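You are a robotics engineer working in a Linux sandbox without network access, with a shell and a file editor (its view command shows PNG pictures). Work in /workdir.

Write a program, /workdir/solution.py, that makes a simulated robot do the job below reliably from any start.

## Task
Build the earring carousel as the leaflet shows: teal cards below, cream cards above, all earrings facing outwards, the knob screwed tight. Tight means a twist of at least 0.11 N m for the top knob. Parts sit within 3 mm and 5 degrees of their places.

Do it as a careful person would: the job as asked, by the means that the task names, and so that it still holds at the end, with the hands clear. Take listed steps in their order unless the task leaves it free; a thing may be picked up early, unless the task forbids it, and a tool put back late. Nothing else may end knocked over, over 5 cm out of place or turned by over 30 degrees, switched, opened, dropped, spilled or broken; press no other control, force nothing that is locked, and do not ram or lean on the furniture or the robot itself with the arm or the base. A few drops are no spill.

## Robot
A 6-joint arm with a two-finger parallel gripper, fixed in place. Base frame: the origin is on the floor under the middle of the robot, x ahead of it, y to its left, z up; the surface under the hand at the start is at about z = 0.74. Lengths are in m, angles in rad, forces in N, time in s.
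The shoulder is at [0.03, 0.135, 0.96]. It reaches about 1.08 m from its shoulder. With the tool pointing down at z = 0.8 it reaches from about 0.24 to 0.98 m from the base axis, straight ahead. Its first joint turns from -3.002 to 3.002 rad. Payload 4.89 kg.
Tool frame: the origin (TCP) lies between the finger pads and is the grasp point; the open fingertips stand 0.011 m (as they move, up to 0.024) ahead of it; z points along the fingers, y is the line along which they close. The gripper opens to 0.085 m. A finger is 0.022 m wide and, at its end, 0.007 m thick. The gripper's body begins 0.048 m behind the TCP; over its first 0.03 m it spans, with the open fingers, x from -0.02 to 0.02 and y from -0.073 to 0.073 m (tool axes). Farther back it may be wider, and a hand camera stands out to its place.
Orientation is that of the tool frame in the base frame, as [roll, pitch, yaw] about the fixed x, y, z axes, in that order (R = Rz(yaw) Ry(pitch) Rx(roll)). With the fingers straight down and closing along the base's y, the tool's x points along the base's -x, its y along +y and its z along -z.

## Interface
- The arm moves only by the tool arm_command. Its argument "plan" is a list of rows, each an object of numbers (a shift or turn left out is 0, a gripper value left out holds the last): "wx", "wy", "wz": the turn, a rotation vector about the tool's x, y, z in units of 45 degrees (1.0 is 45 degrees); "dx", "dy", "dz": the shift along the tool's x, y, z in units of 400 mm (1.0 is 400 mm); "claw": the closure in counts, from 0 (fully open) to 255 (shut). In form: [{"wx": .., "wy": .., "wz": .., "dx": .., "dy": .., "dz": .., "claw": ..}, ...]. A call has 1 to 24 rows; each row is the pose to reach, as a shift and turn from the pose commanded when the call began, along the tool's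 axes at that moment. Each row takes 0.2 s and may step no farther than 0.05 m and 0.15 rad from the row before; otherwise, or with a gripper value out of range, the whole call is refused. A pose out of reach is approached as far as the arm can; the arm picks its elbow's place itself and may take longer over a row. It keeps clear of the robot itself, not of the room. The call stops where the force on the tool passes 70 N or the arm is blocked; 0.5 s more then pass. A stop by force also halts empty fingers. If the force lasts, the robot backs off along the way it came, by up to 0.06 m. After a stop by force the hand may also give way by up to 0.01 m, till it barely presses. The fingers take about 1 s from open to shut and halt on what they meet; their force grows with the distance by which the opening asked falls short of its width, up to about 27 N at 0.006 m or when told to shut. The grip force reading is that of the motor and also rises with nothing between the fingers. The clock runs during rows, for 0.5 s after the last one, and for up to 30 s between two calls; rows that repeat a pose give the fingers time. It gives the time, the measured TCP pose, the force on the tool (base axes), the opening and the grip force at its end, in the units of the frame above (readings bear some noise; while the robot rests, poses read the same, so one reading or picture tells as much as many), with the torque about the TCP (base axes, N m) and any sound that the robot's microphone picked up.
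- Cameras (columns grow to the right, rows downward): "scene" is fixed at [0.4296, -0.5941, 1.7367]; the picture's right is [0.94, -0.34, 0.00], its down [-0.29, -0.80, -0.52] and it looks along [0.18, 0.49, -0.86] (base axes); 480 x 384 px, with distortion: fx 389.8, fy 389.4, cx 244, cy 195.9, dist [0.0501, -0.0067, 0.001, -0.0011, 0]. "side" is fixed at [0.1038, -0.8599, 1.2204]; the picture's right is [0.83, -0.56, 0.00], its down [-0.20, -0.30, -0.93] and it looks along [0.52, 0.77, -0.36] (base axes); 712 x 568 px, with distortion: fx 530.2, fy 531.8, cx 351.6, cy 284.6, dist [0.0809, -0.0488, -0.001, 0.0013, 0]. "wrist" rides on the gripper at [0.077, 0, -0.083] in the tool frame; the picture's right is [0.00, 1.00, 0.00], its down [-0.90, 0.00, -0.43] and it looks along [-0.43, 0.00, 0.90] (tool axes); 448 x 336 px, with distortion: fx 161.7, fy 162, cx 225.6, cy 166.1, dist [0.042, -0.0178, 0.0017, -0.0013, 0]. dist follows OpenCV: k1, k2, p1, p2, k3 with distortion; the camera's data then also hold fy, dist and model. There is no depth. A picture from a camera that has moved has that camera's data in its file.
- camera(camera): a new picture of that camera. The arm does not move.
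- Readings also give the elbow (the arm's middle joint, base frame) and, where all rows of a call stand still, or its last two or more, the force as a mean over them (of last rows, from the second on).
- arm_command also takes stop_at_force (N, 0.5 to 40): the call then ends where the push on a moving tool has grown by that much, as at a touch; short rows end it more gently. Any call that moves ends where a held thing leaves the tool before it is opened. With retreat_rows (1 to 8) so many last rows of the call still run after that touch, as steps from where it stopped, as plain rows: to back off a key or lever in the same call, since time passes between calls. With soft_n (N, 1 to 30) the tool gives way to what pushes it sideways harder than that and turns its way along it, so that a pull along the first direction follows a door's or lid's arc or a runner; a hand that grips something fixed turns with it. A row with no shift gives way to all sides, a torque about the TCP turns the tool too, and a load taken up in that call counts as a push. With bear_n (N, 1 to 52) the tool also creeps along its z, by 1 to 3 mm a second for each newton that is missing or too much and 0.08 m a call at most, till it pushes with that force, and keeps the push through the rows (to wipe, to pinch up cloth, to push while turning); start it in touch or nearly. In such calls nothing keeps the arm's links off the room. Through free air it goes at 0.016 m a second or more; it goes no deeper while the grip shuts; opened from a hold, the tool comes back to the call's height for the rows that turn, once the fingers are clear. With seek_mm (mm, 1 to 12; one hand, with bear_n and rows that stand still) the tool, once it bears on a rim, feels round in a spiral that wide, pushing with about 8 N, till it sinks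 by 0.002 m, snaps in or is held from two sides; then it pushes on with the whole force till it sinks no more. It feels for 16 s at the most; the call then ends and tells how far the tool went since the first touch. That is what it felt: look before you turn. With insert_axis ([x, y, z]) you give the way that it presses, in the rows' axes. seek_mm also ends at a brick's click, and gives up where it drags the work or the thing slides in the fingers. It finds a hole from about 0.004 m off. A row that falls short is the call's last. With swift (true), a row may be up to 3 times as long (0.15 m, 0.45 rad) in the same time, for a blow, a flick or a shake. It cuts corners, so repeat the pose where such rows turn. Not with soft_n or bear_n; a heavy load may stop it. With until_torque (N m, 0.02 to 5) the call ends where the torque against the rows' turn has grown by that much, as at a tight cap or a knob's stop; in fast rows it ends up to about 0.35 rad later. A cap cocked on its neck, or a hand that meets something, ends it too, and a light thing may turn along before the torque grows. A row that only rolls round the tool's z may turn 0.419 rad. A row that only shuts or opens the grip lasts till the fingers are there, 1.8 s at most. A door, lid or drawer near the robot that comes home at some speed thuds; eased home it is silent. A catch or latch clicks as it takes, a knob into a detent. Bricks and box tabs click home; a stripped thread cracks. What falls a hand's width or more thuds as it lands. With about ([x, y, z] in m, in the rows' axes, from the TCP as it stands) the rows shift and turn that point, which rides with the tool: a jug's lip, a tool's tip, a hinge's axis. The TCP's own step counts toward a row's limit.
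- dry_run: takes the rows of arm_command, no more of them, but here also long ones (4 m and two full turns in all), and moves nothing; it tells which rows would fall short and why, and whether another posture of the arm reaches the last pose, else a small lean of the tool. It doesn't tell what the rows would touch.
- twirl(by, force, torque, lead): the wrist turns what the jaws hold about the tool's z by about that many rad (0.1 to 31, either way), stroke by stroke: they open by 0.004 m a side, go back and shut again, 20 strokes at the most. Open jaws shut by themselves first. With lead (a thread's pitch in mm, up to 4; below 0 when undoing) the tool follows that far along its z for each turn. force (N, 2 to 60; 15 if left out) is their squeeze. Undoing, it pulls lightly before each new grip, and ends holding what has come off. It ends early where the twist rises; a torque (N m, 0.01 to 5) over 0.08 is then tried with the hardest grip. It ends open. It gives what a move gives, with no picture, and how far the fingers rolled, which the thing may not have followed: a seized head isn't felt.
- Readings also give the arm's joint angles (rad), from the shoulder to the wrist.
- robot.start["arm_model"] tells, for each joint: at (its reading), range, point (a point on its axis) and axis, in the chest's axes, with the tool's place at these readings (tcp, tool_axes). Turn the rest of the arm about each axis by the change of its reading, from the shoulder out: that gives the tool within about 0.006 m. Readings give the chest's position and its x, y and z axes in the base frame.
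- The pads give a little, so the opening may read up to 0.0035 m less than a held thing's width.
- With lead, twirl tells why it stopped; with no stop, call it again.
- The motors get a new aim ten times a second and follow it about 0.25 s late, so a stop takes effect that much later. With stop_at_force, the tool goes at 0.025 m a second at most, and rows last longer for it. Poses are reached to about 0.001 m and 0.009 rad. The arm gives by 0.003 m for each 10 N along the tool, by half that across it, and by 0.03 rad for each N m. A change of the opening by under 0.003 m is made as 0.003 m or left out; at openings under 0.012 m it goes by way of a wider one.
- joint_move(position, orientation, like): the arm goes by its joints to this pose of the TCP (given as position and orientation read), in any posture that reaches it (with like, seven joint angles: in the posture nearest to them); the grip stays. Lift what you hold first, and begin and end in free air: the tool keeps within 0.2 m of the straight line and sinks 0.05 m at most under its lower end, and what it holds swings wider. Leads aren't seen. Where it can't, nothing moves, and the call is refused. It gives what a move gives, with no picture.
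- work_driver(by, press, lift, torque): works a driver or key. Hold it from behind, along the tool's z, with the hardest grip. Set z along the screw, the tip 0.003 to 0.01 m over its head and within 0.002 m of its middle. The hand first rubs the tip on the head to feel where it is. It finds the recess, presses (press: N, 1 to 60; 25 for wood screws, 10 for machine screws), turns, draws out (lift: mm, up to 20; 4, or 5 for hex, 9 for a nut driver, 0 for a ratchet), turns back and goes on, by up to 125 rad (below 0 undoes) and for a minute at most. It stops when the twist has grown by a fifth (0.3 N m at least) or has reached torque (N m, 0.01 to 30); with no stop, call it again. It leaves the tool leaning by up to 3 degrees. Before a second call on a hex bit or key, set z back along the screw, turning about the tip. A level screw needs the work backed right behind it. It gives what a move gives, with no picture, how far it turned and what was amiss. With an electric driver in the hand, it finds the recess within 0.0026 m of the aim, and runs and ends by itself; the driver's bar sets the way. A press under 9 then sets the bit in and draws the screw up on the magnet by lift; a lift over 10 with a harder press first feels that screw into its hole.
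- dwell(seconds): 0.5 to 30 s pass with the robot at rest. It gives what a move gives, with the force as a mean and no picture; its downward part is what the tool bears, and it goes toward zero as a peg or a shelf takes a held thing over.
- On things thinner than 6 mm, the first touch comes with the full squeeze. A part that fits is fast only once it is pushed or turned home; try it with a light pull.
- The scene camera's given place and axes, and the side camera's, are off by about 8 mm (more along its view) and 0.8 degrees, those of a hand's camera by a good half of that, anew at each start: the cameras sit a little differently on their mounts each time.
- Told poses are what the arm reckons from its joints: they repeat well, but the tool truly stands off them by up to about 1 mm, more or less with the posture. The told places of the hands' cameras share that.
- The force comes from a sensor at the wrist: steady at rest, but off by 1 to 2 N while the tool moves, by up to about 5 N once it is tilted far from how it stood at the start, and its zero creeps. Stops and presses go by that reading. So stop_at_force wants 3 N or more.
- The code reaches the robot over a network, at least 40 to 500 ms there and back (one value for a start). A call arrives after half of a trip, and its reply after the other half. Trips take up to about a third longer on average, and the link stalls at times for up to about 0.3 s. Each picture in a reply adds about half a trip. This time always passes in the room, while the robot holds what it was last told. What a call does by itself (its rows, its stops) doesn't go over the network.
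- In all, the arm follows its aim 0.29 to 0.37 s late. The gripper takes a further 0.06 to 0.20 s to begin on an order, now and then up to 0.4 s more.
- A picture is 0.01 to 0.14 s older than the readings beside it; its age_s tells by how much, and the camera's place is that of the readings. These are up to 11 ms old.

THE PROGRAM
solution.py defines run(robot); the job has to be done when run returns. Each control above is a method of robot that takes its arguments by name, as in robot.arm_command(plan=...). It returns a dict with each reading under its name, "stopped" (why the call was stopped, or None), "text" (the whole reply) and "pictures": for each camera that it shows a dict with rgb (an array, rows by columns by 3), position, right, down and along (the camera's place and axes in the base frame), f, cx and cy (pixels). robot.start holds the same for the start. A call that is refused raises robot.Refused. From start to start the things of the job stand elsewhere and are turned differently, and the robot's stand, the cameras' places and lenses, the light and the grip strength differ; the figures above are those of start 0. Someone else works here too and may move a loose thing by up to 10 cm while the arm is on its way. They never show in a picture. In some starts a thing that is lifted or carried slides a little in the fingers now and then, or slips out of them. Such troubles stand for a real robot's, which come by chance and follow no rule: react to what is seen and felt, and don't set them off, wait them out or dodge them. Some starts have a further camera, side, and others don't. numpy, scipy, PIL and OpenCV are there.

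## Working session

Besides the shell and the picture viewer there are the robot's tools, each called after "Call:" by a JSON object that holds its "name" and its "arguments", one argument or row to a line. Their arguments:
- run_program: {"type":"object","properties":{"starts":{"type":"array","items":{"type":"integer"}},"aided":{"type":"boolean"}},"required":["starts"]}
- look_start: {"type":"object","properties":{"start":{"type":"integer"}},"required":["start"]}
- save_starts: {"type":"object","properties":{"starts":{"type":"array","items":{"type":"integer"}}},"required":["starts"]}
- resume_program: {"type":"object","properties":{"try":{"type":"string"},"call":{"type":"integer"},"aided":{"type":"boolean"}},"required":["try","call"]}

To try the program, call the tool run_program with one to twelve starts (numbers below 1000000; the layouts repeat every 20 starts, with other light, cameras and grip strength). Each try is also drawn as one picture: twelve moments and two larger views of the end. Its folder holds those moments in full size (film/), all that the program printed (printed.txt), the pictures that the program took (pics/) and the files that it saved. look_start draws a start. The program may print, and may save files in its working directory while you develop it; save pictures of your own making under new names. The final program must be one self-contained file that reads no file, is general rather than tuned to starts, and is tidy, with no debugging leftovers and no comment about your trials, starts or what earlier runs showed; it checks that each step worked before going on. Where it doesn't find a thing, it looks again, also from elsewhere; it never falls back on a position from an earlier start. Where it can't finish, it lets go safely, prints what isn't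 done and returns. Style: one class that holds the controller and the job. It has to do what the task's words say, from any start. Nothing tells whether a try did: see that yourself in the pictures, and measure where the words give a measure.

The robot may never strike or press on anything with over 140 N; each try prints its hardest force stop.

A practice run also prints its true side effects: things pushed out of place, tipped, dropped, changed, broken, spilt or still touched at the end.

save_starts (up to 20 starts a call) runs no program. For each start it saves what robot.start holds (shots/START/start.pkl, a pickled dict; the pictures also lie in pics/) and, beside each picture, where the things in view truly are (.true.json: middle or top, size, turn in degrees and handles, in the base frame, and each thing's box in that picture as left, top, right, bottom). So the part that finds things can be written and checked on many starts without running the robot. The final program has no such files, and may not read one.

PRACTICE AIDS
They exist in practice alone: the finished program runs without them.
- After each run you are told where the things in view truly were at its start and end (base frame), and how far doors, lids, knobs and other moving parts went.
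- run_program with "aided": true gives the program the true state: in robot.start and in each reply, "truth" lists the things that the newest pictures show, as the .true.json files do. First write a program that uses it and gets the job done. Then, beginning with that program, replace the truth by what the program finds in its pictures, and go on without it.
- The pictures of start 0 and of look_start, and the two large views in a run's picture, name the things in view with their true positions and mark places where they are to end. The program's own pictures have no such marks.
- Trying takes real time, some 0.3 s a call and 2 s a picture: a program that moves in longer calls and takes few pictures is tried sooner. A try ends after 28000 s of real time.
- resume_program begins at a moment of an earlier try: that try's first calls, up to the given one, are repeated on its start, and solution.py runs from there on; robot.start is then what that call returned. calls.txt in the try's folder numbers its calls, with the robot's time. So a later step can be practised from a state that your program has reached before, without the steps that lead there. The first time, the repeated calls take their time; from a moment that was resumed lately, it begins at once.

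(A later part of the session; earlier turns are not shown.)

```bash
cd /workdir; sed -n 1,250p src/d_see.py
```

```text
    # -------------------------------------------------------------------------------------------- seeing

    def snap(self):
        """A picture from the hand's camera. Things in whose place it shows bare table are marked as lost."""
        view = pinhole(self.robot.camera(camera="wrist")["pictures"]["wrist"])
        view.tool = self.tool()
        view.hand = hand_shape(round(np.clip(self.reading["width"], 0, FULL_OPENING) / MM))
        view.usable = view.valid & ~ndimage.binary_dilation(cover(view, view.hand, inverse(self.mount)), iterations=10)
        view.rgb *= self.gains
        view.table = bare_table(view.rgb, view.usable)
        if self.held:
            self.held.pose = view.tool @ self.in_hand
        for thing in self.things:
            if not (thing.base or thing.lost or thing is self.held) and apart(view.tool, thing.pose, 3) < 0.4:
                pixels = self.surface(view, thing)
                # Glare on brass can look like the table.
                most = 0.7 if thing.model.solids[0].material == "brass" else 0.25
                thing.lost = len(pixels) > 30 and pick_pixels(view.table, pixels).mean() > most
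        self.last_view = view
        return view

    def camera(self, view):
        return view.tool @ self.mount

    def in_the_way(self, view, thing):
        """The hand and the other things that may overlap a thing in a view, with their poses in the camera's frame."""
        into = inverse(self.camera(view))

        def cone(other):
            centre = apply(into @ other.pose, other.model.centre)
            return unit(centre), np.arcsin(min(other.model.extent / np.linalg.norm(centre), 1))

        axis, spread = cone(thing)
        return [(view.hand, inverse(self.mount))] + [
            (other.model, into @ other.pose) for other in self.things
            if other is not thing and not other.lost
            and np.arccos(min(cone(other)[0] @ axis, 1)) < cone(other)[1] + spread]

    def fit(self, group, views, spread, reaches, pivot=None):
        """Finds the motion of a rigid group of things that suits the views best, without making it.

        spread gives the plausible shift and turn along the pivot's axes. Returns the motion, and the numbers of
        edge points that confirm it and that should have.
        """
        if pivot is None:
            pivot = group[0].pose if leaning(group[0].pose) < 10 * DEG else shift(*middle(group[0]))
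        free = np.flatnonzero(spread)

        def motion(values):
            return pivot @ nudge(np.eye(6)[:, free] @ values) @ inverse(pivot)

        def placer(into, pose):
            return lambda values: into @ motion(values) @ pose

        sights = [(view, thing.model, placer(inverse(self.camera(view)), thing.pose), self.in_the_way(view, thing))
                  for view in views for thing in group]
        values, confirmed, expected = align(sights, np.asarray(spread)[free], reaches)
        return motion(values), confirmed, expected

    def surface(self, view, thing):
        return visible_surface(view, thing.model, inverse(self.camera(view)) @ thing.pose, self.in_the_way(view, thing))

    def colours(self, thing, views):
        """The colours that the views show where a thing is thought to be."""
        pixels = [(view, self.surface(view, thing)) for view in views]
        return np.vstack([np.zeros((0, 3))] + [colours_at(view, p[None])[0] for view, p in pixels if len(p)])

    def showing(self, view, thing):
        """How many edge points of a thing a view shows."""
        pose = inverse(self.camera(view)) @ thing.pose
        return sum(len(edge[0]) for edge in visible_edges(view, thing.model, pose, self.in_the_way(view, thing)))

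    def riders(self, thing):
        """A thing and all that stands in or on it."""
        return [thing] + [rider for other in self.things if other.base is thing for rider in self.riders(other)]

    def bearer(self, thing):
        """What stands on the table under a thing; the thing itself if it is loose."""
        return self.bearer(thing.base) if thing.base else thing

    def stands(self, thing):
        """Whether a thing stands properly: a card in a slot, any other part upright on the rod or on the table."""
        on_table = "card" not in thing.name and leaning(thing.pose) < 3 * DEG and thing.pose[2, 3] < self.table + 3 * MM
        return on_table or thing.base is not None

    def displace(self, thing, motion):
        for rider in self.riders(thing):
            rider.pose = motion @ rider.pose

    def measure(self, thing, views, spread=LOOSE, least=0.55):
        """Corrects a thing's pose from views. Returns whether they show it about where it was thought to be."""
        group = [thing] + [rider for rider in self.riders(thing)[1:] if "card" not in rider.name]
        motion, confirmed, expected = self.fit(group, views, spread, (6, 3, 2, 2))
        if confirmed < least * expected + 6:
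            return False
        self.displace(thing, motion)
        return True

    def look_at(self, things, distance=0.22, shun=()):
        """Takes a picture from a clear pose that shows these things well, if it can from another side than shun."""
        focus = np.mean([apply(thing.pose, thing.model.solids[0].centre) for thing in things], axis=0)
        obstacles = self.obstacles(self.held)
        best = np.inf, None
        for scale, yaw, tilt in product((1, 1.3, 1.7, 2.4), np.arange(0, 360, 30) * DEG, np.array([-20, 0, 25]) * DEG):
            camera = hand_at([0, 0, 0], yaw, tilt) @ self.mount @ turn(x=10 * DEG)
            pose = hand_at(focus - scale * distance * camera[:3, 2] - camera[:3, 3], yaw, tilt)
            stale = any(unit(focus - self.camera(view)[:3, 3]) @ camera[:3, 2] > 0.9 for view in shun)
            cost = 100 * (stale + (scale > 2))
            if (cost < best[0] + 50 and self.can_reach(pose)
                    and self.gaps(pose, FULL_OPENING, obstacles, loaded=True).min() > 0.9 * ROOM):
                view = SimpleNamespace(**{**vars(self.last_view), "tool": pose, "hand": hand_shape(85)})
                fronts = [unit(self.camera(view)[:3, 3] - focus) @ thing.pose[:3, 0]
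                          for thing in things if "card" in thing.name and thing.base]
                worth = np.mean([np.log(self.showing(view, thing) + 1) for thing in things]) + 4 * min(fronts + [0.55])
                best = min(best, (cost + self.detour(pose) - worth, pose), key=lambda option: option[0])
        if best[1] is None:
            raise RuntimeError(f"there is no clear view of the {things[0].name}")
        self.travel(best[1], None if self.held else FULL_OPENING)
        return self.snap()

    # -------------------------------------------------------------------------------------------- finding the things

    def map_table(self, views, height=0.0, masks=None):
        """For each cell at a height over the table: in how many views it lies before bare table, and in any at all."""
        bare, seen = np.zeros(MAP_SIZE), np.zeros(MAP_SIZE)
        for view, mask in zip(views, masks or [view.table for view in views]):
            camera = self.camera(view)
            near = np.linalg.norm(MAP_POINTS - camera[:2, 3], axis=-1) < 1.3 * (camera[2, 3] - self.table - height)
            bare += near & onto_map(view, camera, mask, self.table + height)
            seen += near & onto_map(view, camera, view.usable, self.table + height)
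        return bare, seen

    def sweep(self, offset=0.0):
        """Pictures from high above. Places that have turned out not to be over the table are left out."""
        stations = [hand_at([r * np.cos(b), r * np.sin(b), self.table + TALLEST + 0.07], b)
                    for r, step in ((0.46, 36), (0.8, 22)) for b in (np.arange(-4, 4) + offset) * step * DEG]
        stations = [self.within_reach(pose) for pose in stations if abs(heading(pose @ DOWN)) < 85 * DEG]
        stations = list(filter(self.can_reach, stations))
        views = []
        while stations:
            pose = stations.pop(np.argmin([self.detour(station) for station in stations]))
            bare, seen = self.map_table(views)
            below = np.linalg.norm(MAP_POINTS - pose[:2, 3], axis=-1) < 0.12
            if np.mean(((bare > 0) | (seen == 0))[below]) > 0.3:
                self.travel(pose, None if self.held else FULL_OPENING)
                views.append(self.snap())
        return views

    def spot(self, thing, views):
        """The likeliest place on the table for a thing, as (score, pose). A laden foot is known by its large tier."""
        poses = [(rider, rider.pose) for rider in self.riders(thing)]
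        shown = next((rider for rider, _ in poses if rider.name == "large tier"), thing)
        base = shown.model.solids[0]
        bare, seen = self.map_table(views, apply(inverse(thing.pose) @ shown.pose, base.centre)[2])
        taken = np.where(seen > 0, 1 - bare / np.maximum(seen, 1), 1) ** 2
        yaws = np.arange(0, np.pi, 4 * DEG) if thing.name == "rack" else [heading(thing.pose)]
        rest = [other for other in self.things if other.base is None and other is not thing and other is not self.held]

        def rate():
            near = sorted(views, key=lambda view: -len(self.surface(view, shown)) / apart(view.tool, shown.pose, 3))[:4]
            self.displace(thing, self.fit([shown], near, LOOSE * [1, 1, 0, 0, 0, len(yaws) > 1], (4,))[0])
            colour = likeness(self.colours(shown, near), base.material)
            if colour < 0.2:
                return 0.0, thing.pose
            if "tier" in shown.name:
                self.scan_yaw(shown, near[:2])
            motion, confirmed, expected = self.fit([shown], near, LOOSE, (3, 2, 2))
            return colour * confirmed / (expected + 10), motion @ thing.pose

        found = [(0.0, thing.pose)]
        for point, yaw in footprint_peaks(taken, shown.model, yaws, 6):
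            self.displace(thing, shift(*point, self.table) @ turn(z=yaw) @ inverse(thing.pose))
            if not any(overlap(thing, other) for other in rest):
                found.append(rate())
            for rider, pose in poses:
                rider.pose = pose
        return max(found, key=lambda entry: entry[0])

    def scan_yaw(self, tier, views):
        """Turns a tier's model to where its slots meet those in the views."""
        centre, trials = tier.pose, []
        for angle in np.arange(-45, 45, 6) * DEG:
            tier.pose = centre @ turn(z=angle)
            trials.append((sum(self.fit([tier], [view], LOOSE / 3, (2, 2))[1] for view in views), angle))
        tier.pose = centre
        self.displace(tier, centre @ turn(z=max(trials)[1]) @ inverse(centre))

    def discover(self, names, views, least):
        """Adds the named things to the known ones, the plainest first. Adds views until all are found."""
        wanted = [make(name, np.eye(4)) for name in names]
        offsets = [0.5, 0.25]
        while wanted:
            spots = [self.spot(thing, views) for thing in wanted]
            best = np.argmax([score for score, _ in spots])
            if spots[best][0] > least:
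                wanted[best].pose = spots[best][1]
                self.things.append(wanted.pop(best))
            elif offsets:
                views += self.sweep(offsets.pop(0))
            else:
                raise RuntimeError(f"the {wanted[0].name} is nowhere to be seen")

    def calibrate(self, views):
        """Finds the camera's true place on the hand, and the table's height, from many views of the known things."""
        def stand(k, values):
            x, y, yaw = values[7 + 3 * k:10 + 3 * k]
            return shift(x, y, values[6]) @ self.things[k].pose @ turn(z=yaw)

        def placer(view, k):
            return lambda values: inverse(self.camera(view) @ nudge(values[:6])) @ stand(k, values)

        sights = [(view, thing.model, placer(view, k), self.in_the_way(view, thing))
                  for view in views for k, thing in enumerate(self.things) if apart(view.tool, thing.pose) < 0.45]
        spread = [5 * MM] * 3 + [0.6 * DEG] * 3 + [1 * MM] + [10 * MM, 10 * MM, 5 * DEG] * len(self.things)
        values, confirmed, expected = align(sights, spread, (5, 3, 2, 2))
        for k, thing in enumerate(self.things):
            thing.pose = stand(k, values)
        self.mount = self.mount @ nudge(values[:6])
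        self.table += values[6]
        return confirmed / (expected + 1)

    def map_clutter(self, views):
        """Maps all else that stands on the table, as columns that reach as high as the views can't rule out."""
        bare, seen = self.map_table(views)
        regions = ndimage.label(bare > 0)[0]
        points = MAP_POINTS[regions == 1 + np.bincount(regions.ravel())[1:].argmax()]
        self.map_edge(points, views)
        known = np.zeros(MAP_SIZE, bool)
        for thing in self.things:
            known[cells_of(apply(thing.pose, thing.model.skin))] = True
        top_area = hull_of(np.vstack([points, 1.1 * points])) & (self.beyond_edge(MAP_POINTS) < 0)
        unknown = top_area & (seen > 0) & (bare == 0) & (ndimage.distance_transform_edt(~known) > 5)
        unknown = ndimage.binary_opening(unknown, iterations=2)
        standing, top = unknown, np.zeros(MAP_SIZE)
        for height in np.arange(0.02, TALLEST, 0.02):
            top[standing] = self.table + height
            standing = standing & (self.map_table(views, height)[0] == 0)
        self.clutter_top = ndimage.maximum_filter(top, 2 * int((ROOM + LINK_RADIUS / 2) / CELL) + 1)
        self.clutter_gap = -depth_within(unknown)

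    def map_edge(self, points, views):
        """Finds the table's edge that faces the robot: its middle, with x pointing off the table, and its length."""
        corners = cv2.boxPoints(cv2.minAreaRect(points.astype(np.float32))).astype(float)
        middles = (corners + np.roll(corners, 1, axis=0)) / 2
        outward = unit(middles - corners.mean(axis=0))
        side = np.argmin(outward @ corners.mean(axis=0))
        self.edge = shift(*middles[side], self.table) @ turn(z=np.arctan2(*outward[side, ::-1]))
        self.edge_length = np.linalg.norm(corners[side] - corners[side - 1])
        # Seen from beyond the edge, the table's side looks like more of its top.
```

```bash
cd /workdir; sed -n 251,470p src/d_see.py
```

```text
        above = [view for view in views if self.beyond_edge(self.camera(view)[:3, 3]) < 0]
        self.edge = self.edge @ shift(self.beyond_edge(points[self.map_table(above)[0][cells_of(points)] > 0]).max())
        motion = self.fit([make("table edge", self.edge)], above, [6 * MM, 0, 0, 0, 0, 1 * DEG], (6, 3, 2))[0]
        self.edge = motion @ self.edge

    def read_rack(self, rack):
        """Adds the cards that stand in a rack, and tells their colours from a look at their faces."""
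        if rack.pose[:2, 0] @ rack.pose[:2, 3] > 0:
            rack.pose = rack.pose @ turn(z=np.pi)
        cards = [make("teal card", rack.pose @ seat, rack) for seat in rack.model.seats]
        self.things += cards
        views = []
        while cards and len(views) < 3:
            views.append(self.look_at(cards, 0.26, views))
            self.measure(rack, views)
            for card in cards:
                colours = self.colours(card, views)
                score, colour = max((likeness(colours, colour), colour) for colour in ("teal", "cream"))
                card.name = f"{colour} card" if score > 0.3 and len(colours) > 40 else "other card"
                card.model = SHAPES[card.name] if len(colours) > 40 else card.model
            cards = [card for card in cards if len(self.colours(card, views)) <= 40]

    def survey(self):
        """Finds all the parts and whatever else is on the table, and calibrates the camera on the way."""
        self.things = []
        views = self.sweep()
        self.discover(["foot", "large tier", "small tier"], views, 0.15)
        self.calibrate(views)
        self.discover(["rack", "rack"], views, 0.5)
        self.map_clutter(views)
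        close = []
        for _ in range(3):
            close.append(self.look_at([self.named("large tier")], 0.26, close))
        for tier in self.named("large tier"), self.named("small tier"):
            self.scan_yaw(tier, sorted(views + close, key=lambda view: -self.showing(view, tier))[:2])
        if self.calibrate(views + close) < 0.7:
            raise RuntimeError("the pictures do not agree with each other")
        self.discover(["ring", "spacer", "knob"], views, 0.3)
        self.map_clutter(views)
        for rack in [thing for thing in self.things if thing.name == "rack"]:
            self.read_rack(rack)

    def named(self, name):
        return next(thing for thing in self.things if thing.name == name)

    def find_again(self, thing):
        """Finds a rack or the foot when it is not where it was: first nearby, then all over the table."""
        views, before = [], thing.pose
        for attempt in range(4):
            if attempt < 2:
                views += [self.look_at([thing], 0.36, views)]
            else:
                views += self.sweep(attempt / 4)
            score, pose = self.spot(thing, views)
            if score > 0.35:
                angle = wrap(heading(pose) - heading(before), np.pi) if thing.name == "rack" else 0.0
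                self.displace(thing, shift(*(pose - before)[:3, 3]) @ before @ turn(z=angle) @ inverse(before))
                thing.lost = False
                for tier in [rider for rider in self.riders(thing) if "tier" in rider.name]:
                    views.append(self.look_at([tier], 0.24))
                    self.scan_yaw(tier, views[-1:])
                self.measure(thing, views[-2:], least=0.4)
                return
        raise RuntimeError(f"the {thing.name} is nowhere to be seen")

    def weigh_pixels(self, view, thing):
        """Notes in a view how much each pixel speaks for or against a lost thing, and what may hide it there."""
        view.camera = self.camera(view)
        eye, lines = view.camera[:3, 3], sight_lines(view) @ view.camera[:3, :3].T

        def cells_at(height):
            return cells_of(eye + lines * (height - eye[2]) / np.minimum(lines[..., 2:], -1e-3))

        foreign = depth_within(self.table_top())[cells_at(self.table)] < 4 * MM
        for height in np.arange(self.table + 0.04, eye[2], 0.04):
            foreign |= ((self.clutter_gap < 0) & (self.clutter_top > height))[cells_at(height)]
        rival = np.maximum(view.table, 0.85 * foreign)
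        view.depth = np.full(view.valid.shape, np.inf)
        for other in self.things:
            if not other.lost and other is not self.held:
                depth = depth_image(view, other.model, inverse(view.camera) @ other.pose)
                material = other.model.solids[0].material
                alike = resemblance(view.rgb, material) if material else 0.8
                rival = np.maximum(rival, alike * ndimage.binary_dilation(np.isfinite(depth), iterations=2))
                view.depth = np.minimum(view.depth, depth)
        view.evidence = (resemblance(view.rgb, thing.model.solids[0].material) - rival) * view.usable
        view.evidence[[0, -1]] = view.evidence[:, [0, -1]] = 0

    def free_seats(self, carrier, but=None):
        """The empty slots of a rack or tier."""
        cards = [rider for rider in self.riders(carrier)[1:] if rider is not but]
        return [seat for seat in carrier.model.seats
                if all(apart(card.pose, carrier.pose @ seat) > 20 * MM for card in cards)]

    def guesses(self, thing, views):
        """Poses that suit the views, as (pose, freedom, base): at rest on the table, in a slot, on the rod, anyhow."""
        model, random, foot = thing.model, np.random.default_rng(0), self.named("foot")
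        eyes = np.vstack([np.tile(view.camera[:3, 3], (np.sum(view.evidence > 0.4), 1)) for view in views])
        lines = np.vstack([sight_lines(view)[view.evidence > 0.4] @ view.camera[:3, :3].T for view in views])
        if len(lines) < 10:
            return

        def seeds(heights):
            chosen = random.integers(len(lines), size=len(heights))
            runs = (heights - eyes[chosen, 2]) / np.minimum(lines[chosen, 2], -0.1)
            return eyes[chosen] + lines[chosen] * runs[:, None]

        def breed(turns, centres, freedom):
            return best_silhouette(views, model, turns, centres, freedom, self.table), np.array(freedom)

        yaws = Rotation.from_rotvec(random.uniform(0, 2 * np.pi, (3000, 1)) * [0, 0, 1])
        for tip in [-QUARTER] if "card" in thing.name else [0] if "tier" in thing.name else [0, QUARTER]:
            height = apply(resting(model, turn(y=tip), [0, 0, self.table]), model.centre)[2]
            turns = yaws * Rotation.from_rotvec([0, tip, 0])
            yield *breed(turns, seeds(np.full(3000, height)), [1, 1, 0, 0, 0, 1]), None
        if thing.name == "knob":
            # Its outline is much the same from all sides, so only its place is sought.
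            yield *breed(yaws, seeds(self.table + 0.22 * random.random(3000)), [1, 1, 1, 0, 0, 0]), None
        else:
            yield *breed(Rotation.random(12000, 0), seeds(self.table + 0.22 * random.random(12000) ** 3), [1] * 6), None
        if "card" in thing.name:
            slots = [(carrier.pose @ seat, np.zeros(6), carrier) for carrier in self.things
                     if hasattr(carrier.model, "seats") for seat in self.free_seats(carrier, thing)]
            yield from slots
            # A card may also stand cocked, with one corner in a slot.
            cocked = np.array([slot[0] @ shift(0, y, SLOT_DEPTH / 2 + 13 * MM * abs(tilt)) @ turn(x=tilt)
                               for slot in slots for y, tilt in random.uniform(-1, 1, (200, 2)) * [15 * MM, 35 * DEG]])
            yield *breed(Rotation.from_matrix(cocked[:, :3, :3]), cocked[:, :3] @ [*model.centre, 1], [1] * 6), None
        else:
            heights = random.uniform(SEAT_HEIGHT[thing.name], foot.model.height, (3000, 1)) * [0, 0, 1]
            yield *breed(yaws, foot.pose[:3, 3] + model.centre + heights, [0, 0, 1, 0, 0, 1]), foot

    def search(self, thing, views):
        """Moves a lost thing's model to where it explains the views best. Returns how well its edges are confirmed."""
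        def worth(pose):
            turns, centres = Rotation.from_matrix(pose[None, :3, :3]), apply(pose, [thing.model.centre])
            return np.ravel(silhouette_worth(views, thing.model, turns, centres, self.table))

        best = 0.0, 0.0, thing.pose, None
        for pose, freedom, base in list(self.guesses(thing, views)):
            if worth(pose)[0] < max(0.2 * worth(pose)[1], 1e-4) or np.linalg.norm(pose[:3, 3] - self.shoulder) > 1.1:
                continue
            thing.pose = pose
            near = sorted(views, key=lambda view: -self.showing(view, thing))[:3]
            if "tier" in thing.name:
                self.scan_yaw(thing, near[:2])
            spread = np.where(freedom, [3 * MM] * 3 + [5 * DEG] * 3, [0.5 * MM] * 2 + [0, 0, 0, 0.5 * DEG])
            motion, confirmed, expected = self.fit([thing], near, spread, (4, 3, 2, 2), shift(*middle(thing)))
            share = confirmed / (expected + 5)
            merit = worth(motion @ thing.pose)[0] * (0.3 + share) * (0.85 if freedom[:3].all() else 1)
            if merit > best[0]:
                best = merit, share, motion @ thing.pose, base
        thing.pose, thing.base = best[2:]
        return best[1]

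    def locate(self, thing):
        """Finds a loose part, however it has come to lie: first near where it was, then all over the table."""
        before, views, share = thing.pose, [], 0.0
        below = resting(thing.model, np.eye(4), [*middle(thing)[:2], self.table])
        for attempt in range(12):
            if share < 0.2:
                share, thing.pose, thing.base = 0.0, below, None
            if attempt in (4, 8) and share < 0.4:
                new = self.sweep(attempt / 16)
            else:
                new = [self.look_at([thing], (0.19 if share else 0.27) + thing.model.radius, views[-2:])]
            for view in new:
                self.weigh_pixels(view, thing)
            views += new
            aimed, share = middle(thing), self.search(thing, views)
            steady = attempt and len(new) == 1 and np.linalg.norm(middle(thing) - aimed) < 40 * MM
            if steady and share > 0.72 - 0.045 * attempt:
                thing.lost = False
                self.orient(thing, views[-2:], before)
                return
        thing.pose, thing.base = below, None
        raise RuntimeError(f"the {thing.name} is nowhere to be seen")

    def face(self, card, view):
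        """The front of a card as a view shows it: log colours against its ground colour, nan where it is not seen."""
        pose = inverse(self.camera(view)) @ self.fit([card], [view], SLACK, (4, 2, 2))[0] @ card.pose
        eye = inverse(pose)[:3, 3]
        points = np.array(list(product([1], np.arange(-23, 24, 2), np.arange(3, 66, 2)))) * MM
        pixels = project(view, apply(pose, points))
        seen = pick_pixels(view.valid, pixels) & unhidden(points, eye, pose, self.in_the_way(view, card), 2 * MM)
        if seen.sum() < 100 or unit(eye - card.model.centre)[0] < 0.25:
            return np.full((24, 32, 3), np.nan)
        colours = np.log(np.maximum(colours_at(view, pixels[None])[0], 0) + 10)
        return np.where(seen[:, None], colours - np.median(colours[seen], axis=0), np.nan).reshape(24, 32, 3)

    def orient(self, thing, views, before):
        """Settles which end of a loose part is its top and which side of a card its front. Outlines can't tell."""
        if "tier" in thing.name or thing.base:
            return
        poses, merits = [thing.pose @ half for half in turned_over(thing.model)], []
        for thing.pose in poses:
            if "card" in thing.name:
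                faces = [face for face in (self.face(thing, view) for view in views) if np.isfinite(face).any()]
                merit = max(((pattern(face) > PRINTED) * (1 + lettering(face)) - 0.5 for face in faces), default=0.0)
                merits.append(merit - 0.02 * np.linalg.norm(step_between(before, thing.pose)[3:]))
            else:
                merits.append(0.01 * thing.pose[2, 2] + (thing.name == "knob") * self.hole_shows(thing, views))
        thing.pose = poses[np.argmax(merits)]

    def hole_shows(self, knob, views):
        """Above zero if the views show the knob's hole where it should be, or no hole on its top."""
        total = 0.0
        for view, (height, sign) in product(views, [(0.0, -1), (knob.model.height, 1)]):
            pose = inverse(self.camera(view)) @ knob.pose @ shift(z=height)
            if sign * unit(inverse(pose)[:3, 3])[2] > 0.25:
                rings = [cylinder(radius, 0, 0) for radius in (1, 8)]
                inner, outer = (np.median(colours_at(view, project(view, apply(pose, ring))[None])) for ring in rings)
                total += sign * (inner / outer - 0.75)
        return total

    def find_lost(self):
        for thing in sorted(self.things, key=lambda thing: -thing.model.extent):
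            if thing.lost:
                self.find_again(thing) if thing.name in ("foot", "rack") else self.locate(thing)
```

```bash
cd /workdir; sed -n 1,290p src/e_job.py
```

```text
    # -------------------------------------------------------------------------------------------- handling

    def grips(self, thing):
        """Ways to hold a thing, as (tool pose in its frame, lean). Its axis runs through the ends of the pads."""
        model, card = thing.model, "card" in thing.name
        hand = hand_shape(round((model.width + SPARE) / MM))
        points, own = np.vstack([hand.fingers, hand.body]), cKDTree(model.skin)
        frame, hold, least, yaws, tilts = np.eye(4), model.hold, 0.0, [-QUARTER, QUARTER] if card else YAWS, TILTS
        if not card and leaning(thing.pose) > 40 * DEG:
            # A part that has tipped over is taken across its waist, from just above what it lies on.
            waist, ground = apply(thing.pose, [0, 0, model.waist]), apply(thing.pose, model.skin)[:, 2].min()
            frame = inverse(thing.pose) @ shift(*waist[:2], ground) @ turn(z=np.arctan2(*thing.pose[1::-1, 2]))
            hold, least, tilts = 2 * MM, waist[2] - ground, WIDE_TILTS
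            yaws = YAWS if leaning(thing.pose) > 175 * DEG else [0, np.pi]
        for yaw, tilt in product(yaws, tilts):
            height = max(hold + 12 * MM * np.cos(tilt) + 11 * MM * abs(np.sin(tilt)), least)
            grip = frame @ hand_at([0, 0, height], yaw, tilt) @ shift(z=12 * MM - fingertip(model.width))
            if own.query(apply(grip, points), distance_upper_bound=ROOM)[0].min() > 4 * MM:
                yield grip, tilt

    def approach(self, thing, distance):
        """The shift from a grip to where the hand comes from: above, but along a card's face or an overhanging disc."""
        axis, way = thing.pose[:3, 2], np.array([0.0, 0.0, 1.0])
        if "tier" in thing.name and axis[2] < 0:
            way = unit(way - axis[2] * axis)
        return shift(*distance * (axis if "card" in thing.name else way))

    def choose_grip(self, thing, goals, liking, leeway=0.0):
        """The easiest grip to take a thing and bring it to one of the goals, as (cost, grip, goal's index)."""
        obstacles, efforts = self.obstacles(thing), {}

        def effort(pose, opening):
            key = tuple(pose[:3].round(3).ravel())
            if key not in efforts:
                free = self.can_reach(shift(z=HOVER) @ pose)
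                efforts[key] = self.effort(pose, opening, obstacles, leeway) if free else np.inf
            return efforts[key]

        best = np.inf, None, None
        for grip, tilt in self.grips(thing):
            cost, start = liking(tilt), thing.pose @ grip
            if cost < best[0]:
                cost += effort(start, self.opening_for(thing)) + self.detour(start)
            if cost < best[0] and leaning(thing.pose) > 10 * DEG:
                cost += effort(self.approach(thing, HOVER) @ start, self.opening_for(thing))
            for index, goal in enumerate(goals if cost < best[0] else []):
                end = goal @ grip
                if abs(end[2, 1]) < 0.2 and end[2, 2] < -0.3:
                    total = cost + effort(end, self.opening_for(thing, True)) + 3 * max(end[2, 2] + 0.65, 0)
                    total += 0.06 * abs(self.polar(end)[3] - self.polar(start)[3])
                    if total < best[0]:
                        best = total, grip, index
        return best

    def opening_for(self, thing, placing=False):
        """How wide the fingers are before a grip, or after it. Round a card in a tier there is little room."""
        narrow = "card" in thing.name and (placing or apart(thing.pose, self.named("foot").pose) < 70 * MM)
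        return 13 * MM if narrow else thing.model.width + SPARE

    def grasp(self, thing, grip):
        """Closes the fingers on a thing. One that stands upright is measured on the way down."""
        if grip is None:
            raise RuntimeError(f"there is no clear way to take the {thing.name}")
        views, card, standing = [], "card" in thing.name, self.stands(thing)
        for height in [HOVER] if card else [3.5 * HOVER, HOVER]:
            self.travel(self.within_reach(self.approach(thing, height) @ thing.pose @ grip), self.opening_for(thing))
            if standing:
                views.append(self.snap())
                measured = self.bearer(thing)
                measured.lost |= not self.measure(measured, views, LOOSE / 10 if thing.base else LOOSE, 0.4)
            for other in self.things:
                if other.lost:
                    raise RuntimeError(f"the {other.name} is not where it was")
        self.glide(self.approach(thing, HOVER - 8 * MM) @ thing.pose @ grip)
        arrived = self.glide(thing.pose @ grip, 5 * MM, stop_at_force=6)
        if arrived:
            self.set_opening(0.0)
        if not (arrived and self.gripping(thing)):
            thing.lost = True
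            self.set_opening(self.opening_for(thing))
            self.glide(self.approach(thing, HOVER) @ self.aim)
            raise RuntimeError(f"the fingers did not close on the {thing.name}")

    def pick(self, thing, grip):
        """Takes a thing and lifts it clear."""
        self.grasp(thing, grip)
        source, base, stood = thing.pose, thing.base, self.stands(thing)
        self.held, self.in_hand, thing.base = thing, centred(inverse(self.tool()) @ source), None
        self.rise(SLOT_DEPTH + thing.model.sag + 5 * MM if "card" in thing.name else HOVER, 8 * MM)
        if stood and "card" not in thing.name:
            self.check_hold(self.snap())
            if self.held_height(source) < HOVER - 6 * MM and base is None:
                self.set_down(source)
                raise RuntimeError(f"the {thing.name} slid in the fingers")

    def check_hold(self, view):
        """Measures how an upright held part sits between the pads, in case it has slid or turned."""
        thing, start = self.held, self.held.pose
        across = start[:3, :3].T @ view.tool[:3, 1]
        contact = start @ shift(z=(thing.model.hold + thing.model.height) / 2)
        contact = contact @ turn(z=np.arctan2(-across[0], across[1]))
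        best = self.fit([thing], [view], np.zeros(6), (2,))[1] + 2, start
        sags = np.arange(0, min(thing.model.height - thing.model.hold, 30 * MM), 6 * MM)
        # Only a tier's outline is wide enough to tell a slide along the pads from one downwards.
        for aside, sag in product([0, -4 * MM, 4 * MM] if "tier" in thing.name else [0], sags):
            thing.pose = shift(*aside * contact[:3, 0]) @ shift(z=-sag) @ start
            motion, confirmed, expected = self.fit([thing], [view], SKID if aside else SLIDE, (6, 3, 2, 2), contact)
            merit, least = (confirmed / 1.2 - 3, 0.25) if aside else (confirmed, 0.4)
            if merit > best[0] and confirmed > least * expected:
                best = merit, motion @ thing.pose
            if confirmed > 0.85 * expected:
                break
        # A small change in height is more likely an error of sight than a slide.
        rise = best[1][2, 3] - start[2, 3]
        thing.pose = shift(z=-rise * (rise > -1.5 * MM)) @ best[1]
        self.in_hand = inverse(view.tool) @ thing.pose

    def holding_at(self, pose, height=0.0):
        """The tool's pose that puts the held thing at a height above a pose."""
        return shift(z=height) @ pose @ inverse(self.in_hand)

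    def held_height(self, pose):
        return (self.tool() @ self.in_hand)[2, 3] - pose[2, 3]

    def let_go(self, pose, base):
        thing, self.held = self.held, None
        thing.pose, thing.base = pose, base
        self.set_opening(self.opening_for(thing, True))
        self.rise(HOVER)

    def free_spots(self, thing):
        """Roomy points on the bare table in easy reach, the best first. Being near the thing counts a little."""
        points, room = MAP_POINTS[::10, ::10].reshape(-1, 2), self.room(thing)[::10, ::10].ravel()
        merit = (np.minimum(room, 0.15) - 0.3 * np.abs(np.linalg.norm(points - self.shoulder[:2], axis=1) - 0.55)
                 - 0.1 * np.linalg.norm(points - thing.pose[:2, 3], axis=1))
        return [[*point, self.table] for point in points[np.argsort(-merit)[:30:10]]]

    def set_down(self, pose):
        """Lowers the held thing to a pose until it or the fingers touch, and lets go."""
        target = self.holding_at(pose)
        if apart(self.aim, target) > 3 * MM or abs(leaning(self.aim) - leaning(target)) > 3 * DEG:
            self.travel(self.holding_at(pose, self.held.model.sag + 12 * MM))
        self.glide(self.holding_at(pose, -2 * MM), 3 * MM, stop_at_force=4)
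        self.let_go(pose, None)

    def hover_over(self, carrier, seat, height):
        """Brings the held thing over its seat and measures both afresh. Returns the seat's pose as seen from there."""
        for attempt in range(3):
            self.travel(self.holding_at(carrier.pose @ seat, height))
            view = self.snap()
            if "card" not in self.held.name:
                self.check_hold(view)
            centre = carrier.pose[:3, 3]
            if self.measure(carrier, [view], LOOSE / 10, 0.27):
                goal = carrier.pose @ seat
                self.displace(carrier, shift(*centre - carrier.pose[:3, 3]))
                return goal
            self.find_again(self.bearer(carrier))
        raise RuntimeError(f"the {carrier.name} can't be made out")

    def feel_for_hole(self):
        """Bears on a rim and feels round in a spiral. Returns whether the held thing has sunk, or was in already."""
        height = self.tool()[2, 3]
        self.reading = self.robot.arm_command(plan=[{"dz": 0.0}] * 2, bear_n=6, seek_mm=4)
        self.aim = self.tool()
        inside = self.aim[2, 3] < height - 2 * MM or "two sides" in (self.reading["stopped"] or "")
        return inside and self.gripping(self.held)

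    def enter(self, carrier, seat, rim, depth, offsets, force):
        """Lowers the held thing until it is so deep past a rim, whose height over the seat is given.

        Where it lands on the rim, it is measured again and tried a little aside; where it gets part way in, it is
        tried round that place with a firmer push. Returns where it is heading.
        """
        hover, queue, level, push = rim + self.held.model.sag + 5 * MM, [(0, 0)] + offsets, rim - 3 * MM, force
        while queue:
            offset = queue.pop(0)
            goal = self.hover_over(carrier, seat, hover) @ shift(*np.multiply(offset, MM))
            self.glide(self.holding_at(goal, rim - depth - 4 * MM), 1.6 * MM, stop_at_force=push)
            height = self.held_height(goal)
            if height < rim - depth or self.held.name == "knob" and self.feel_for_hole():
                return goal
            if height < level:
                queue, level, push = [offset + 0.7 * np.array(near) for near in offsets], height - 2 * MM, force + 2
            self.rise(hover - self.held_height(goal))
        raise RuntimeError(f"the {self.held.name} does not go in")

    def slot_in(self, carrier, seat):
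        """Puts the held card into a slot of a rack or tier."""
        goal = self.enter(carrier, seat, SLOT_DEPTH, 5 * MM, CARD_OFFSETS, 3)
        self.glide(self.holding_at(goal, 0.5 * MM), 2 * MM, stop_at_force=5)
        self.let_go(carrier.pose @ seat, carrier)

    # -------------------------------------------------------------------------------------------- awkward things

    def move_part(self, thing, leeway):
        """Puts a part on an open place, as nearly upright as one grip allows. Returns whether a grip was found."""
        yaws, lean, stood = [turn(z=yaw) for yaw in YAWS[::2]], leaning(thing.pose), self.stands(thing)
        choices = [yaws + [yaw @ turn(x=np.pi) for yaw in yaws if thing.name in ("ring", "spacer")]]
        if lean > 40 * DEG:
            roll = np.arctan2(thing.pose[2, 1], -thing.pose[2, 0])
            if "tier" in thing.name:
                # Set down on its rim, a tier settles upright. Failing that, its hub is turned towards the robot.
                choices += [[yaw @ turn(y=rest * DEG) @ turn(z=roll) for yaw in yaws] for rest in (20, 35)]
                choices.append([turn(z=yaw) @ turn(y=lean) @ turn(z=roll) for yaw in np.pi + TILTS[:5]])
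            else:
                choices.append([yaw @ turn(y=QUARTER) @ turn(z=roll + more) for yaw in yaws for more in YAWS])
        for attitudes in choices:
            goals = [resting(thing.model, turn(z=np.arctan2(spot[1], spot[0])) @ attitude, spot)
                     for spot in self.free_spots(thing) for attitude in attitudes]
            raised = [shift(z=10 * MM) @ goal for goal in goals]
            _, grip, index = self.choose_grip(thing, raised, lambda tilt: 0.0, leeway)
            if grip is not None:
                self.pick(thing, grip)
                self.set_down(goals[index])
                thing.lost = not stood
                return True
        return False

    def rack_seats(self, card):
        """The empty slots of both racks as (rack, seat), with the card facing either way."""
        return [(rack, seat @ turn(z=yaw)) for rack in self.things if rack.name == "rack"
                for seat in self.free_seats(rack, card) for yaw in (0, np.pi)]

    def move_card(self, card, leeway):
        """Stands a card in a rack. Returns whether a grip was found."""
        seats = [(rack, seat) for rack, seat in self.rack_seats(card) if apart(card.pose, rack.pose @ seat) > 20 * MM]
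        _, grip, index = self.choose_grip(card, [rack.pose @ seat for rack, seat in seats], abs, leeway)
        if grip is not None:
            self.pick(card, grip)
            self.slot_in(*seats[index])
        return grip is not None

    def lay_flat(self):
        """Lays the held card on the open table, face up, by leaning it back on its lower edge."""
        card = self.held
        goals = [resting(card.model, turn(z=yaw) @ turn(y=-35 * DEG), spot)
                 for spot in self.free_spots(card) for yaw in YAWS]
        obstacles = self.obstacles(card)
        self.set_down(min(goals, key=lambda goal: self.effort(self.holding_at(goal), 30 * MM, obstacles)
                          + self.detour(self.holding_at(goal))))
        card.lost = True

    def drag(self, card, motions, spots):
        """Presses the shut fingers on a spot of a card and takes it through as many motions as there is room for.

        Returns whether any spot served.
        """
        obstacles, best = self.obstacles(card), (np.inf, [])
        for tilt, spot, yaw in product(PUSH_TILTS, spots, YAWS + np.arctan2(*card.pose[1::-1, 2])):
            start = pointing_at(apply(card.pose, spot) + [0, 0, MM], yaw, tilt)
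            path = [motion @ start for motion in motions]
            cost = 30 * np.linalg.norm(spot - spots[0]) + 4 * abs(tilt) + self.detour(start)
            if cost - len(path) / 2 < best[0] and self.can_reach(shift(z=HOVER) @ start):
                efforts = (self.effort(pose, 0.0, obstacles, 20 * MM) for pose in path[::3])
                efforts = list(takewhile(np.isfinite, efforts))
                path = path[:3 * len(efforts)]
                if len(path) >= min(5, len(motions)):
                    best = min(best, (cost + np.mean(efforts) - len(path) / 2, path), key=lambda option: option[0])
        path = best[1]
        if path:
            self.travel(shift(z=HOVER / 2) @ path[0], 0.0)
            lowest = apply(path[0], hand_shape(0).fingers)[:, 2].min()
            self.glide(shift(z=self.table - lowest) @ path[0], 3 * MM, stop_at_force=3)
            level = shift(z=self.aim[2, 3] - path[0][2, 3] - PRESS_DEPTH)
            self.drive([level @ path[0]] * 2, stop_at_force=20)
            self.drive([level @ pose for pose in path], stop_at_force=12)
            card.pose = self.aim @ inverse(level @ path[0]) @ card.pose
            self.rise(HOVER, 8 * MM)
        return bool(path)

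    def shove(self, card, points, spots):
        """Slides a card along a level path."""
        lengths = lengths_along(points)
        places = resample(points, lengths, np.linspace(0, lengths[-1], int(lengths[-1] / (4 * MM)) + 2))[:72]
        return self.drag(card, [shift(*place - places[0]) for place in places], spots)

    def swivel(self, card, angle, spots):
        """Turns a flat card. It is kept sliding in small circles, so that it takes little twist."""
        centre, angles = middle(card), np.linspace(0, angle, int(abs(angle) / 0.03) + 5)
        circling = [10 * MM * np.array([np.cos(0.4 * k) - 1, np.sin(0.4 * k), 0]) for k in range(len(angles))]
        motions = [shift(*centre + aside) @ turn(z=yaw) @ shift(*-centre) for yaw, aside in zip(angles, circling)]
        return self.drag(card, motions, spots)

    def strokes(self, thing):
        """Level strokes against a thing's rim, as (cost, fingertip's frame), the most promising first."""
        obstacles, room, skin = self.obstacles(thing), self.room(thing), apply(thing.pose, thing.model.skin)
        found = []
        for bearing in YAWS:
```

```bash
cd /workdir; sed -n 291,570p src/e_job.py
```

```text
            way = turn(z=bearing)[:3, 0]
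            swept = [skin + way * run + [0, 0, MM] for run in np.arange(5, 50, 8) * MM]
            rubbing = np.isfinite(obstacles.query(swept, distance_upper_bound=3 * MM)[0]).sum(axis=1).mean()
            end = middle(thing) + STROKE * way
            cost = rubbing / 8 - min(room[cells_of(end)], 50 * MM) / (25 * MM)
            cost += 20 * max(np.linalg.norm((end - self.shoulder)[:2]) - 0.85, 0)
            if self.beyond_edge(end) > -30 * MM:
                continue
            for aside, depth in product(np.linspace(-0.9, 0.9, 7) * thing.model.radius, (9 * MM, 4 * MM)):
                frame = shift(*middle(thing)[:2]) @ turn(z=bearing) @ shift(y=aside)
                band = apply(inverse(frame), skin)
                band = band[np.abs(band[:, 1]) < 6 * MM]
                if len(band):
                    rim = band[band[:, 0] < band[:, 0].min() + 4 * MM]
                    frame = frame @ shift(rim[:, 0].min(), 0, max(rim[:, 2].max() - depth, self.table))
                    tried = sum(separation(frame, other) < 25 * MM for other in self.poked)
                    found.append((cost + 1.7 * abs(aside) / thing.model.radius + 4 * MM / depth + 2 * tried, frame))
        return sorted(found, key=lambda stroke: stroke[0])

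    def poke(self, thing):
        """Pushes a thing by its rim with the shut fingers, the way that frees it best. Returns whether it could."""
        obstacles, own, hand = self.obstacles(thing), cKDTree(apply(thing.pose, thing.model.skin)), hand_shape(0)

        def clear(pose, others, points):
            return others.query(apply(pose, points), distance_upper_bound=ROOM)[0].min() > 2.5 * MM

        def passable(pose):
            return clear(pose, obstacles, hand.fingers) and np.isfinite(self.effort(pose, 0.0, obstacles, 20 * MM))

        best = np.inf, None, None
        for (cost, frame), tilt, yaw in product(self.strokes(thing), PUSH_TILTS, YAWS[::4]):
            cost += 2 * abs(tilt)
            if cost < best[0]:
                path = [frame @ pointing_at([run, 0, 0], yaw, tilt) for run in np.arange(-20 * MM, STROKE, 8 * MM)]
                beside = clear(path[0], own, np.vstack([hand.fingers, hand.body]))
                path = list(takewhile(passable, path)) if beside else []
                if len(path) > 3 and passable(shift(z=HOVER / 2) @ path[0]):
                    cost += 3 - len(path) / 4 + self.detour(path[0])
                    best = min(best, (cost, frame, path), key=lambda option: option[0])
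        _, frame, path = best
        if path:
            self.poked.append(frame)
            self.travel(shift(z=HOVER / 2) @ path[0], 0.0)
            self.glide(path[0], 3 * MM, stop_at_force=3)
            self.glide(self.aim @ inverse(path[0]) @ path[-1], 4 * MM, stop_at_force=5)
            thing.pose, thing.lost = shift(*(self.aim - frame)[:2, 3]) @ thing.pose, True
            self.glide(shift(*-4 * MM * frame[:3, 0]) @ self.aim)
            self.rise(HOVER)
        return bool(path)

    def overhang(self, card, goals, liking):
        """The best pose for a flat card with its top over the table's edge, to be taken to one of the goals from."""
        def cost(pose):
            card.pose = pose
            return self.choose_grip(card, goals, liking)[0]

        tipped = turn(y=QUARTER) @ turn(z=np.pi * (card.pose[2, 0] > 0))
        lying = resting(card.model, tipped, [0, 0, MM])
        start, room, best = card.pose, self.room(card), (np.inf, None)
        places = [self.edge @ shift(-FOOTHOLD, y) for y in np.arange(-0.475, 0.48, 0.025) * self.edge_length]
        places = [place for place in places if room[cells_of(apply(place, [-0.075, 0, 0]))] > 0.06]
        for skew, place in product(np.array([0, 15, -15]) * DEG, sorted(places, key=lambda place: apart(place, start))):
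            total = 2 * apart(place, start) + 6 * abs(skew)
            for error in -7 * DEG, 7 * DEG:
                total += cost(place @ turn(z=skew + error) @ lying) / 2 if total < best[0] else np.inf
            best = min(best, (total, place @ turn(z=skew) @ lying), key=lambda option: option[0])
        card.pose = start
        return best[1]

    def slide_card(self, card, goals, liking):
        """Slides a card that can't be gripped: into the open, up to the table's edge, and at last part way over it."""
        if apply(card.pose, card.model.skin)[:, 2].max() > self.table + 7 * MM:
            return self.poke(card)
        goal = self.overhang(card, goals, liking)
        if goal is None:
            goals = [rack.pose @ seat for rack, seat in self.rack_seats(card)]
            goal = self.overhang(card, goals, liking)
        spots = [np.array([0, y, z]) * MM for y in (0, -16, 16) for z in (34, 20, 48, 9, 59)]
        for _ in range(12 if goal is not None else 0):
            start, end = card.pose, apply(goal, card.model.centre)
            angle = wrap(np.arctan2(*goal[1::-1, 2]) - np.arctan2(*card.pose[1::-1, 2]))
            if np.linalg.norm(end - middle(card)) > RUN_UP + 25 * MM:
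                moved = self.shove(card, self.route(card, middle(card), end - RUN_UP * self.edge[:3, 0]), spots)
            elif abs(angle) > 7 * DEG:
                moved = self.swivel(card, angle, spots)
            else:
                moved = self.shove(card, np.array([middle(card), end])[:, :2], spots[1:2])
            if moved:
                planned = separation(start, card.pose)
                card.lost = not self.measure(card, [self.look_at([card], 0.2)])
                self.find_lost()
                if self.choose_grip(card, goals, liking)[1] is not None:
                    return True
            if not moved or separation(start, card.pose) < 0.3 * planned - 5 * MM:
                return self.poke(card)
        return False

    def fetch(self, thing, carrier, seats, liking):
        """Picks a thing up for one of a carrier's seats and returns that seat. Where no grip serves, moves it first."""
        for _ in range(8):
            self.find_lost()
            goals, card = [carrier.pose @ seat for seat in seats], "card" in thing.name
            for leeway in 0.0, 30 * MM:
                if card or self.stands(thing):
                    _, grip, index = self.choose_grip(thing, goals, liking, leeway)
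                    if grip is not None:
                        self.pick(thing, grip)
                        return seats[index]
                if self.move_card(thing, leeway) if card else self.move_part(thing, leeway):
                    break
            else:
                if thing.base or not (self.slide_card(thing, goals, liking) if card else self.poke(thing)):
                    break
        raise RuntimeError(f"there is no clear way to take the {thing.name}")

    def recover(self):
        """Empties the hand and brings it into free air after a setback."""
        thing = self.held
        if thing and self.gripping(thing):
            foot = self.named("foot")
            threaded = apart(self.aim @ self.in_hand, foot.pose) < 15 * MM
            self.rise(max(SLOT_DEPTH, threaded * (foot.model.height + HOVER - self.held_height(foot.pose))), 8 * MM)
            if "card" in thing.name:
                self.lay_flat()
            else:
                self.set_down(shift(*self.free_spots(thing)[0]) @ turn(z=heading(self.aim @ self.in_hand)))
                thing.lost = True
        else:
            if thing:
                self.held, thing.pose, thing.lost = None, self.aim @ self.in_hand, True
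            self.set_opening(min(self.reading["width"] + SPARE, FULL_OPENING))
            if self.links(shift(z=HOVER) @ self.aim):
                self.rise(HOVER)

    # -------------------------------------------------------------------------------------------- the job

    def check_seated(self, thing):
        """Looks at a part that should be in its place. If it is not seen there, it counts as lost."""
        views = []
        for _ in range(3):
            views.append(self.look_at([thing], 0.2 + 0.8 * thing.model.radius, views))
            self.measure(self.bearer(thing), views[-1:])
            if "tier" in thing.name:
                self.measure(thing, views[-1:], LOOSE * [0.03, 0.03, 0, 0, 0, 1])
            spread = SLACK if "card" in thing.name else [0.3 * MM, 0.3 * MM, 5 * MM, 0, 0, 0]
            motion, confirmed, expected = self.fit([thing], views[-1:], spread, (6, 3, 2, 2))
            off = step_between(thing.pose, motion @ thing.pose)
            in_place = np.linalg.norm(off[:3]) < 3 * MM and np.linalg.norm(off[3:]) < 5 * DEG
            if in_place and confirmed > 0.4 * expected + 4:
                return views[-1]
        thing.lost, thing.done = True, False
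        raise RuntimeError(f"the {thing.name} is not seen in its place")

    def stack(self, name):
        """Threads a part onto the rod and lowers it all the way. The tiers' pockets are set parallel."""
        self.find_lost()
        thing, foot = self.named(name), self.named("foot")
        yaws = YAWS
        if name == "small tier":
            yaws = heading(self.named("large tier").pose) - heading(foot.pose) + QUARTER * np.arange(4)
        seats = [shift(z=SEAT_HEIGHT[name]) @ turn(z=yaw) for yaw in yaws]
        off = min((step_between(foot.pose @ seat, thing.pose) for seat in seats), key=lambda step: abs(step[5]))
        if thing.base is foot and abs(off[2]) < 2 * MM and (name != "small tier" or abs(off[5]) < 2 * DEG):
            thing.pose = foot.pose @ shift(z=SEAT_HEIGHT[name]) @ turn(z=heading(thing.pose) - heading(foot.pose))
        else:
            seat = self.fetch(thing, foot, seats, lambda tilt: 0.5 * abs(tilt - 5 * DEG))
            goal = self.enter(foot, seat, foot.model.height - SEAT_HEIGHT[name], STUD_LENGTH + 4 * MM, ROUND_OFFSETS, 8)
            for _ in range(3):
                self.glide(self.holding_at(goal, -1 * MM), 10 * MM, stop_at_force=10)
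                if self.held_height(goal) < 2.5 * MM:
                    break
            self.let_go(foot.pose @ seat, foot)
        self.check_seated(thing)

    def screw_knob(self):
        """Sets the knob on the stud and turns it tight."""
        def straight(tilt):
            return np.inf if tilt else 0.0

        self.find_lost()
        knob, foot = self.named("knob"), self.named("foot")
        seats = [shift(z=SEAT_HEIGHT["knob"]) @ turn(z=yaw) for yaw in YAWS]
        if knob.base is foot:
            self.grasp(knob, self.choose_grip(knob, [knob.pose], straight)[1])
        else:
            self.enter(foot, self.fetch(knob, foot, seats, straight), foot.model.height - SEAT_HEIGHT["knob"], 4 * MM,
                       ROUND_OFFSETS, 4)
        self.held, knob.pose, knob.base = None, foot.pose @ seats[0], foot
        stops = 0
        for _ in range(8):
            self.reading = self.robot.twirl(by=25, force=15, torque=TIGHT, lead=1.0)
            self.aim, self.opening = self.tool(), self.reading["width"]
            stops += "torque asked" in (self.reading["stopped"] or "")
            if stops == 2:
                break
        else:
            knob.lost = True
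            raise RuntimeError("the knob does not get tight")
        self.rise(HOVER)
        self.check_seated(knob)

    def read_card(self, card):
        """Finds the front of a card in a slot. Returns false if that shows the card to stand on its head."""
        sides = []
        for card.pose in card.pose, card.pose @ turn(z=np.pi):
            face = self.face(card, self.check_seated(card))
            if pattern(face) > PRINTED:
                return lettering(face) > LETTERED
            sides.append((pattern(face), card.pose))
        card.pose = max(sides, key=lambda side: side[0])[1]
        return True

    def hang_card(self, colour, tier_name):
        """Moves one card of a colour into a free pocket of a tier, earrings outwards."""
        def hanging():
            return card.base is tier and card.pose[:2, 0] @ (card.pose - tier.pose)[:2, 3] > 0

        self.find_lost()
        tier = self.named(tier_name)
        cards = [thing for thing in self.things if thing.name == f"{colour} card" and not thing.done]
        if not cards:
            raise RuntimeError(f"no {colour} card is left")
        card = max(cards, key=lambda card: (card.base is None or card.base.name != "rack", np.hypot(*card.pose[:2, 3])))
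        for _ in range(4):
            if card.base and not self.read_card(card):
                self.pick(card, self.choose_grip(card, [card.pose], abs, 30 * MM)[1])
                self.lay_flat()
            elif hanging():
                card.done = True
                return
            seat = self.fetch(card, tier, self.free_seats(tier, card), lambda tilt: abs(tilt - 30 * DEG) / 2)
            self.slot_in(tier, seat)
        raise RuntimeError(f"the {colour} card does not hang right")

    def review(self, colour, tier_name):
        """Looks over a tier's cards once more, and hangs again any that has come out."""
        for card in self.things:
            if card.name == f"{colour} card":
                if card.done:
                    self.check_seated(card)
                else:
                    self.hang_card(colour, tier_name)

    def build(self):
        teal, cream = ("teal", "large tier"), ("cream", "small tier")
        steps = [("finding the parts", self.survey),
                 ("the ring", partial(self.stack, "ring")),
                 ("the large tier", partial(self.stack, "large tier")),
                 *[(f"teal card {k + 1}", partial(self.hang_card, *teal)) for k in range(4)],
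                 ("the spacer", partial(self.stack, "spacer")),
                 ("the check of the teal cards", partial(self.review, *teal)),
                 ("the small tier", partial(self.stack, "small tier")),
                 ("the knob", self.screw_knob),
                 *[(f"cream card {k + 1}", partial(self.hang_card, *cream)) for k in range(4)],
                 ("the check of the cream cards", partial(self.review, *cream))]
        while steps and self.persist(*steps[0]):
            steps.pop(0)
        self.persist("clearing the hand", self.recover)
        print("Not done: " + ", ".join(name for name, _ in steps) if steps else "The carousel is built.")

    def persist(self, name, step):
        """Tries a step until it has worked, recovering from each setback. Returns whether it has."""
        for attempt in range(ATTEMPTS):
            try:
                if attempt:
                    self.recover()
                step()
                return True
            except Exception as trouble:
                print(f"Setback at {name}: {trouble}.")
        return False


def run(robot):
    CarouselBuilder(robot).build()
```

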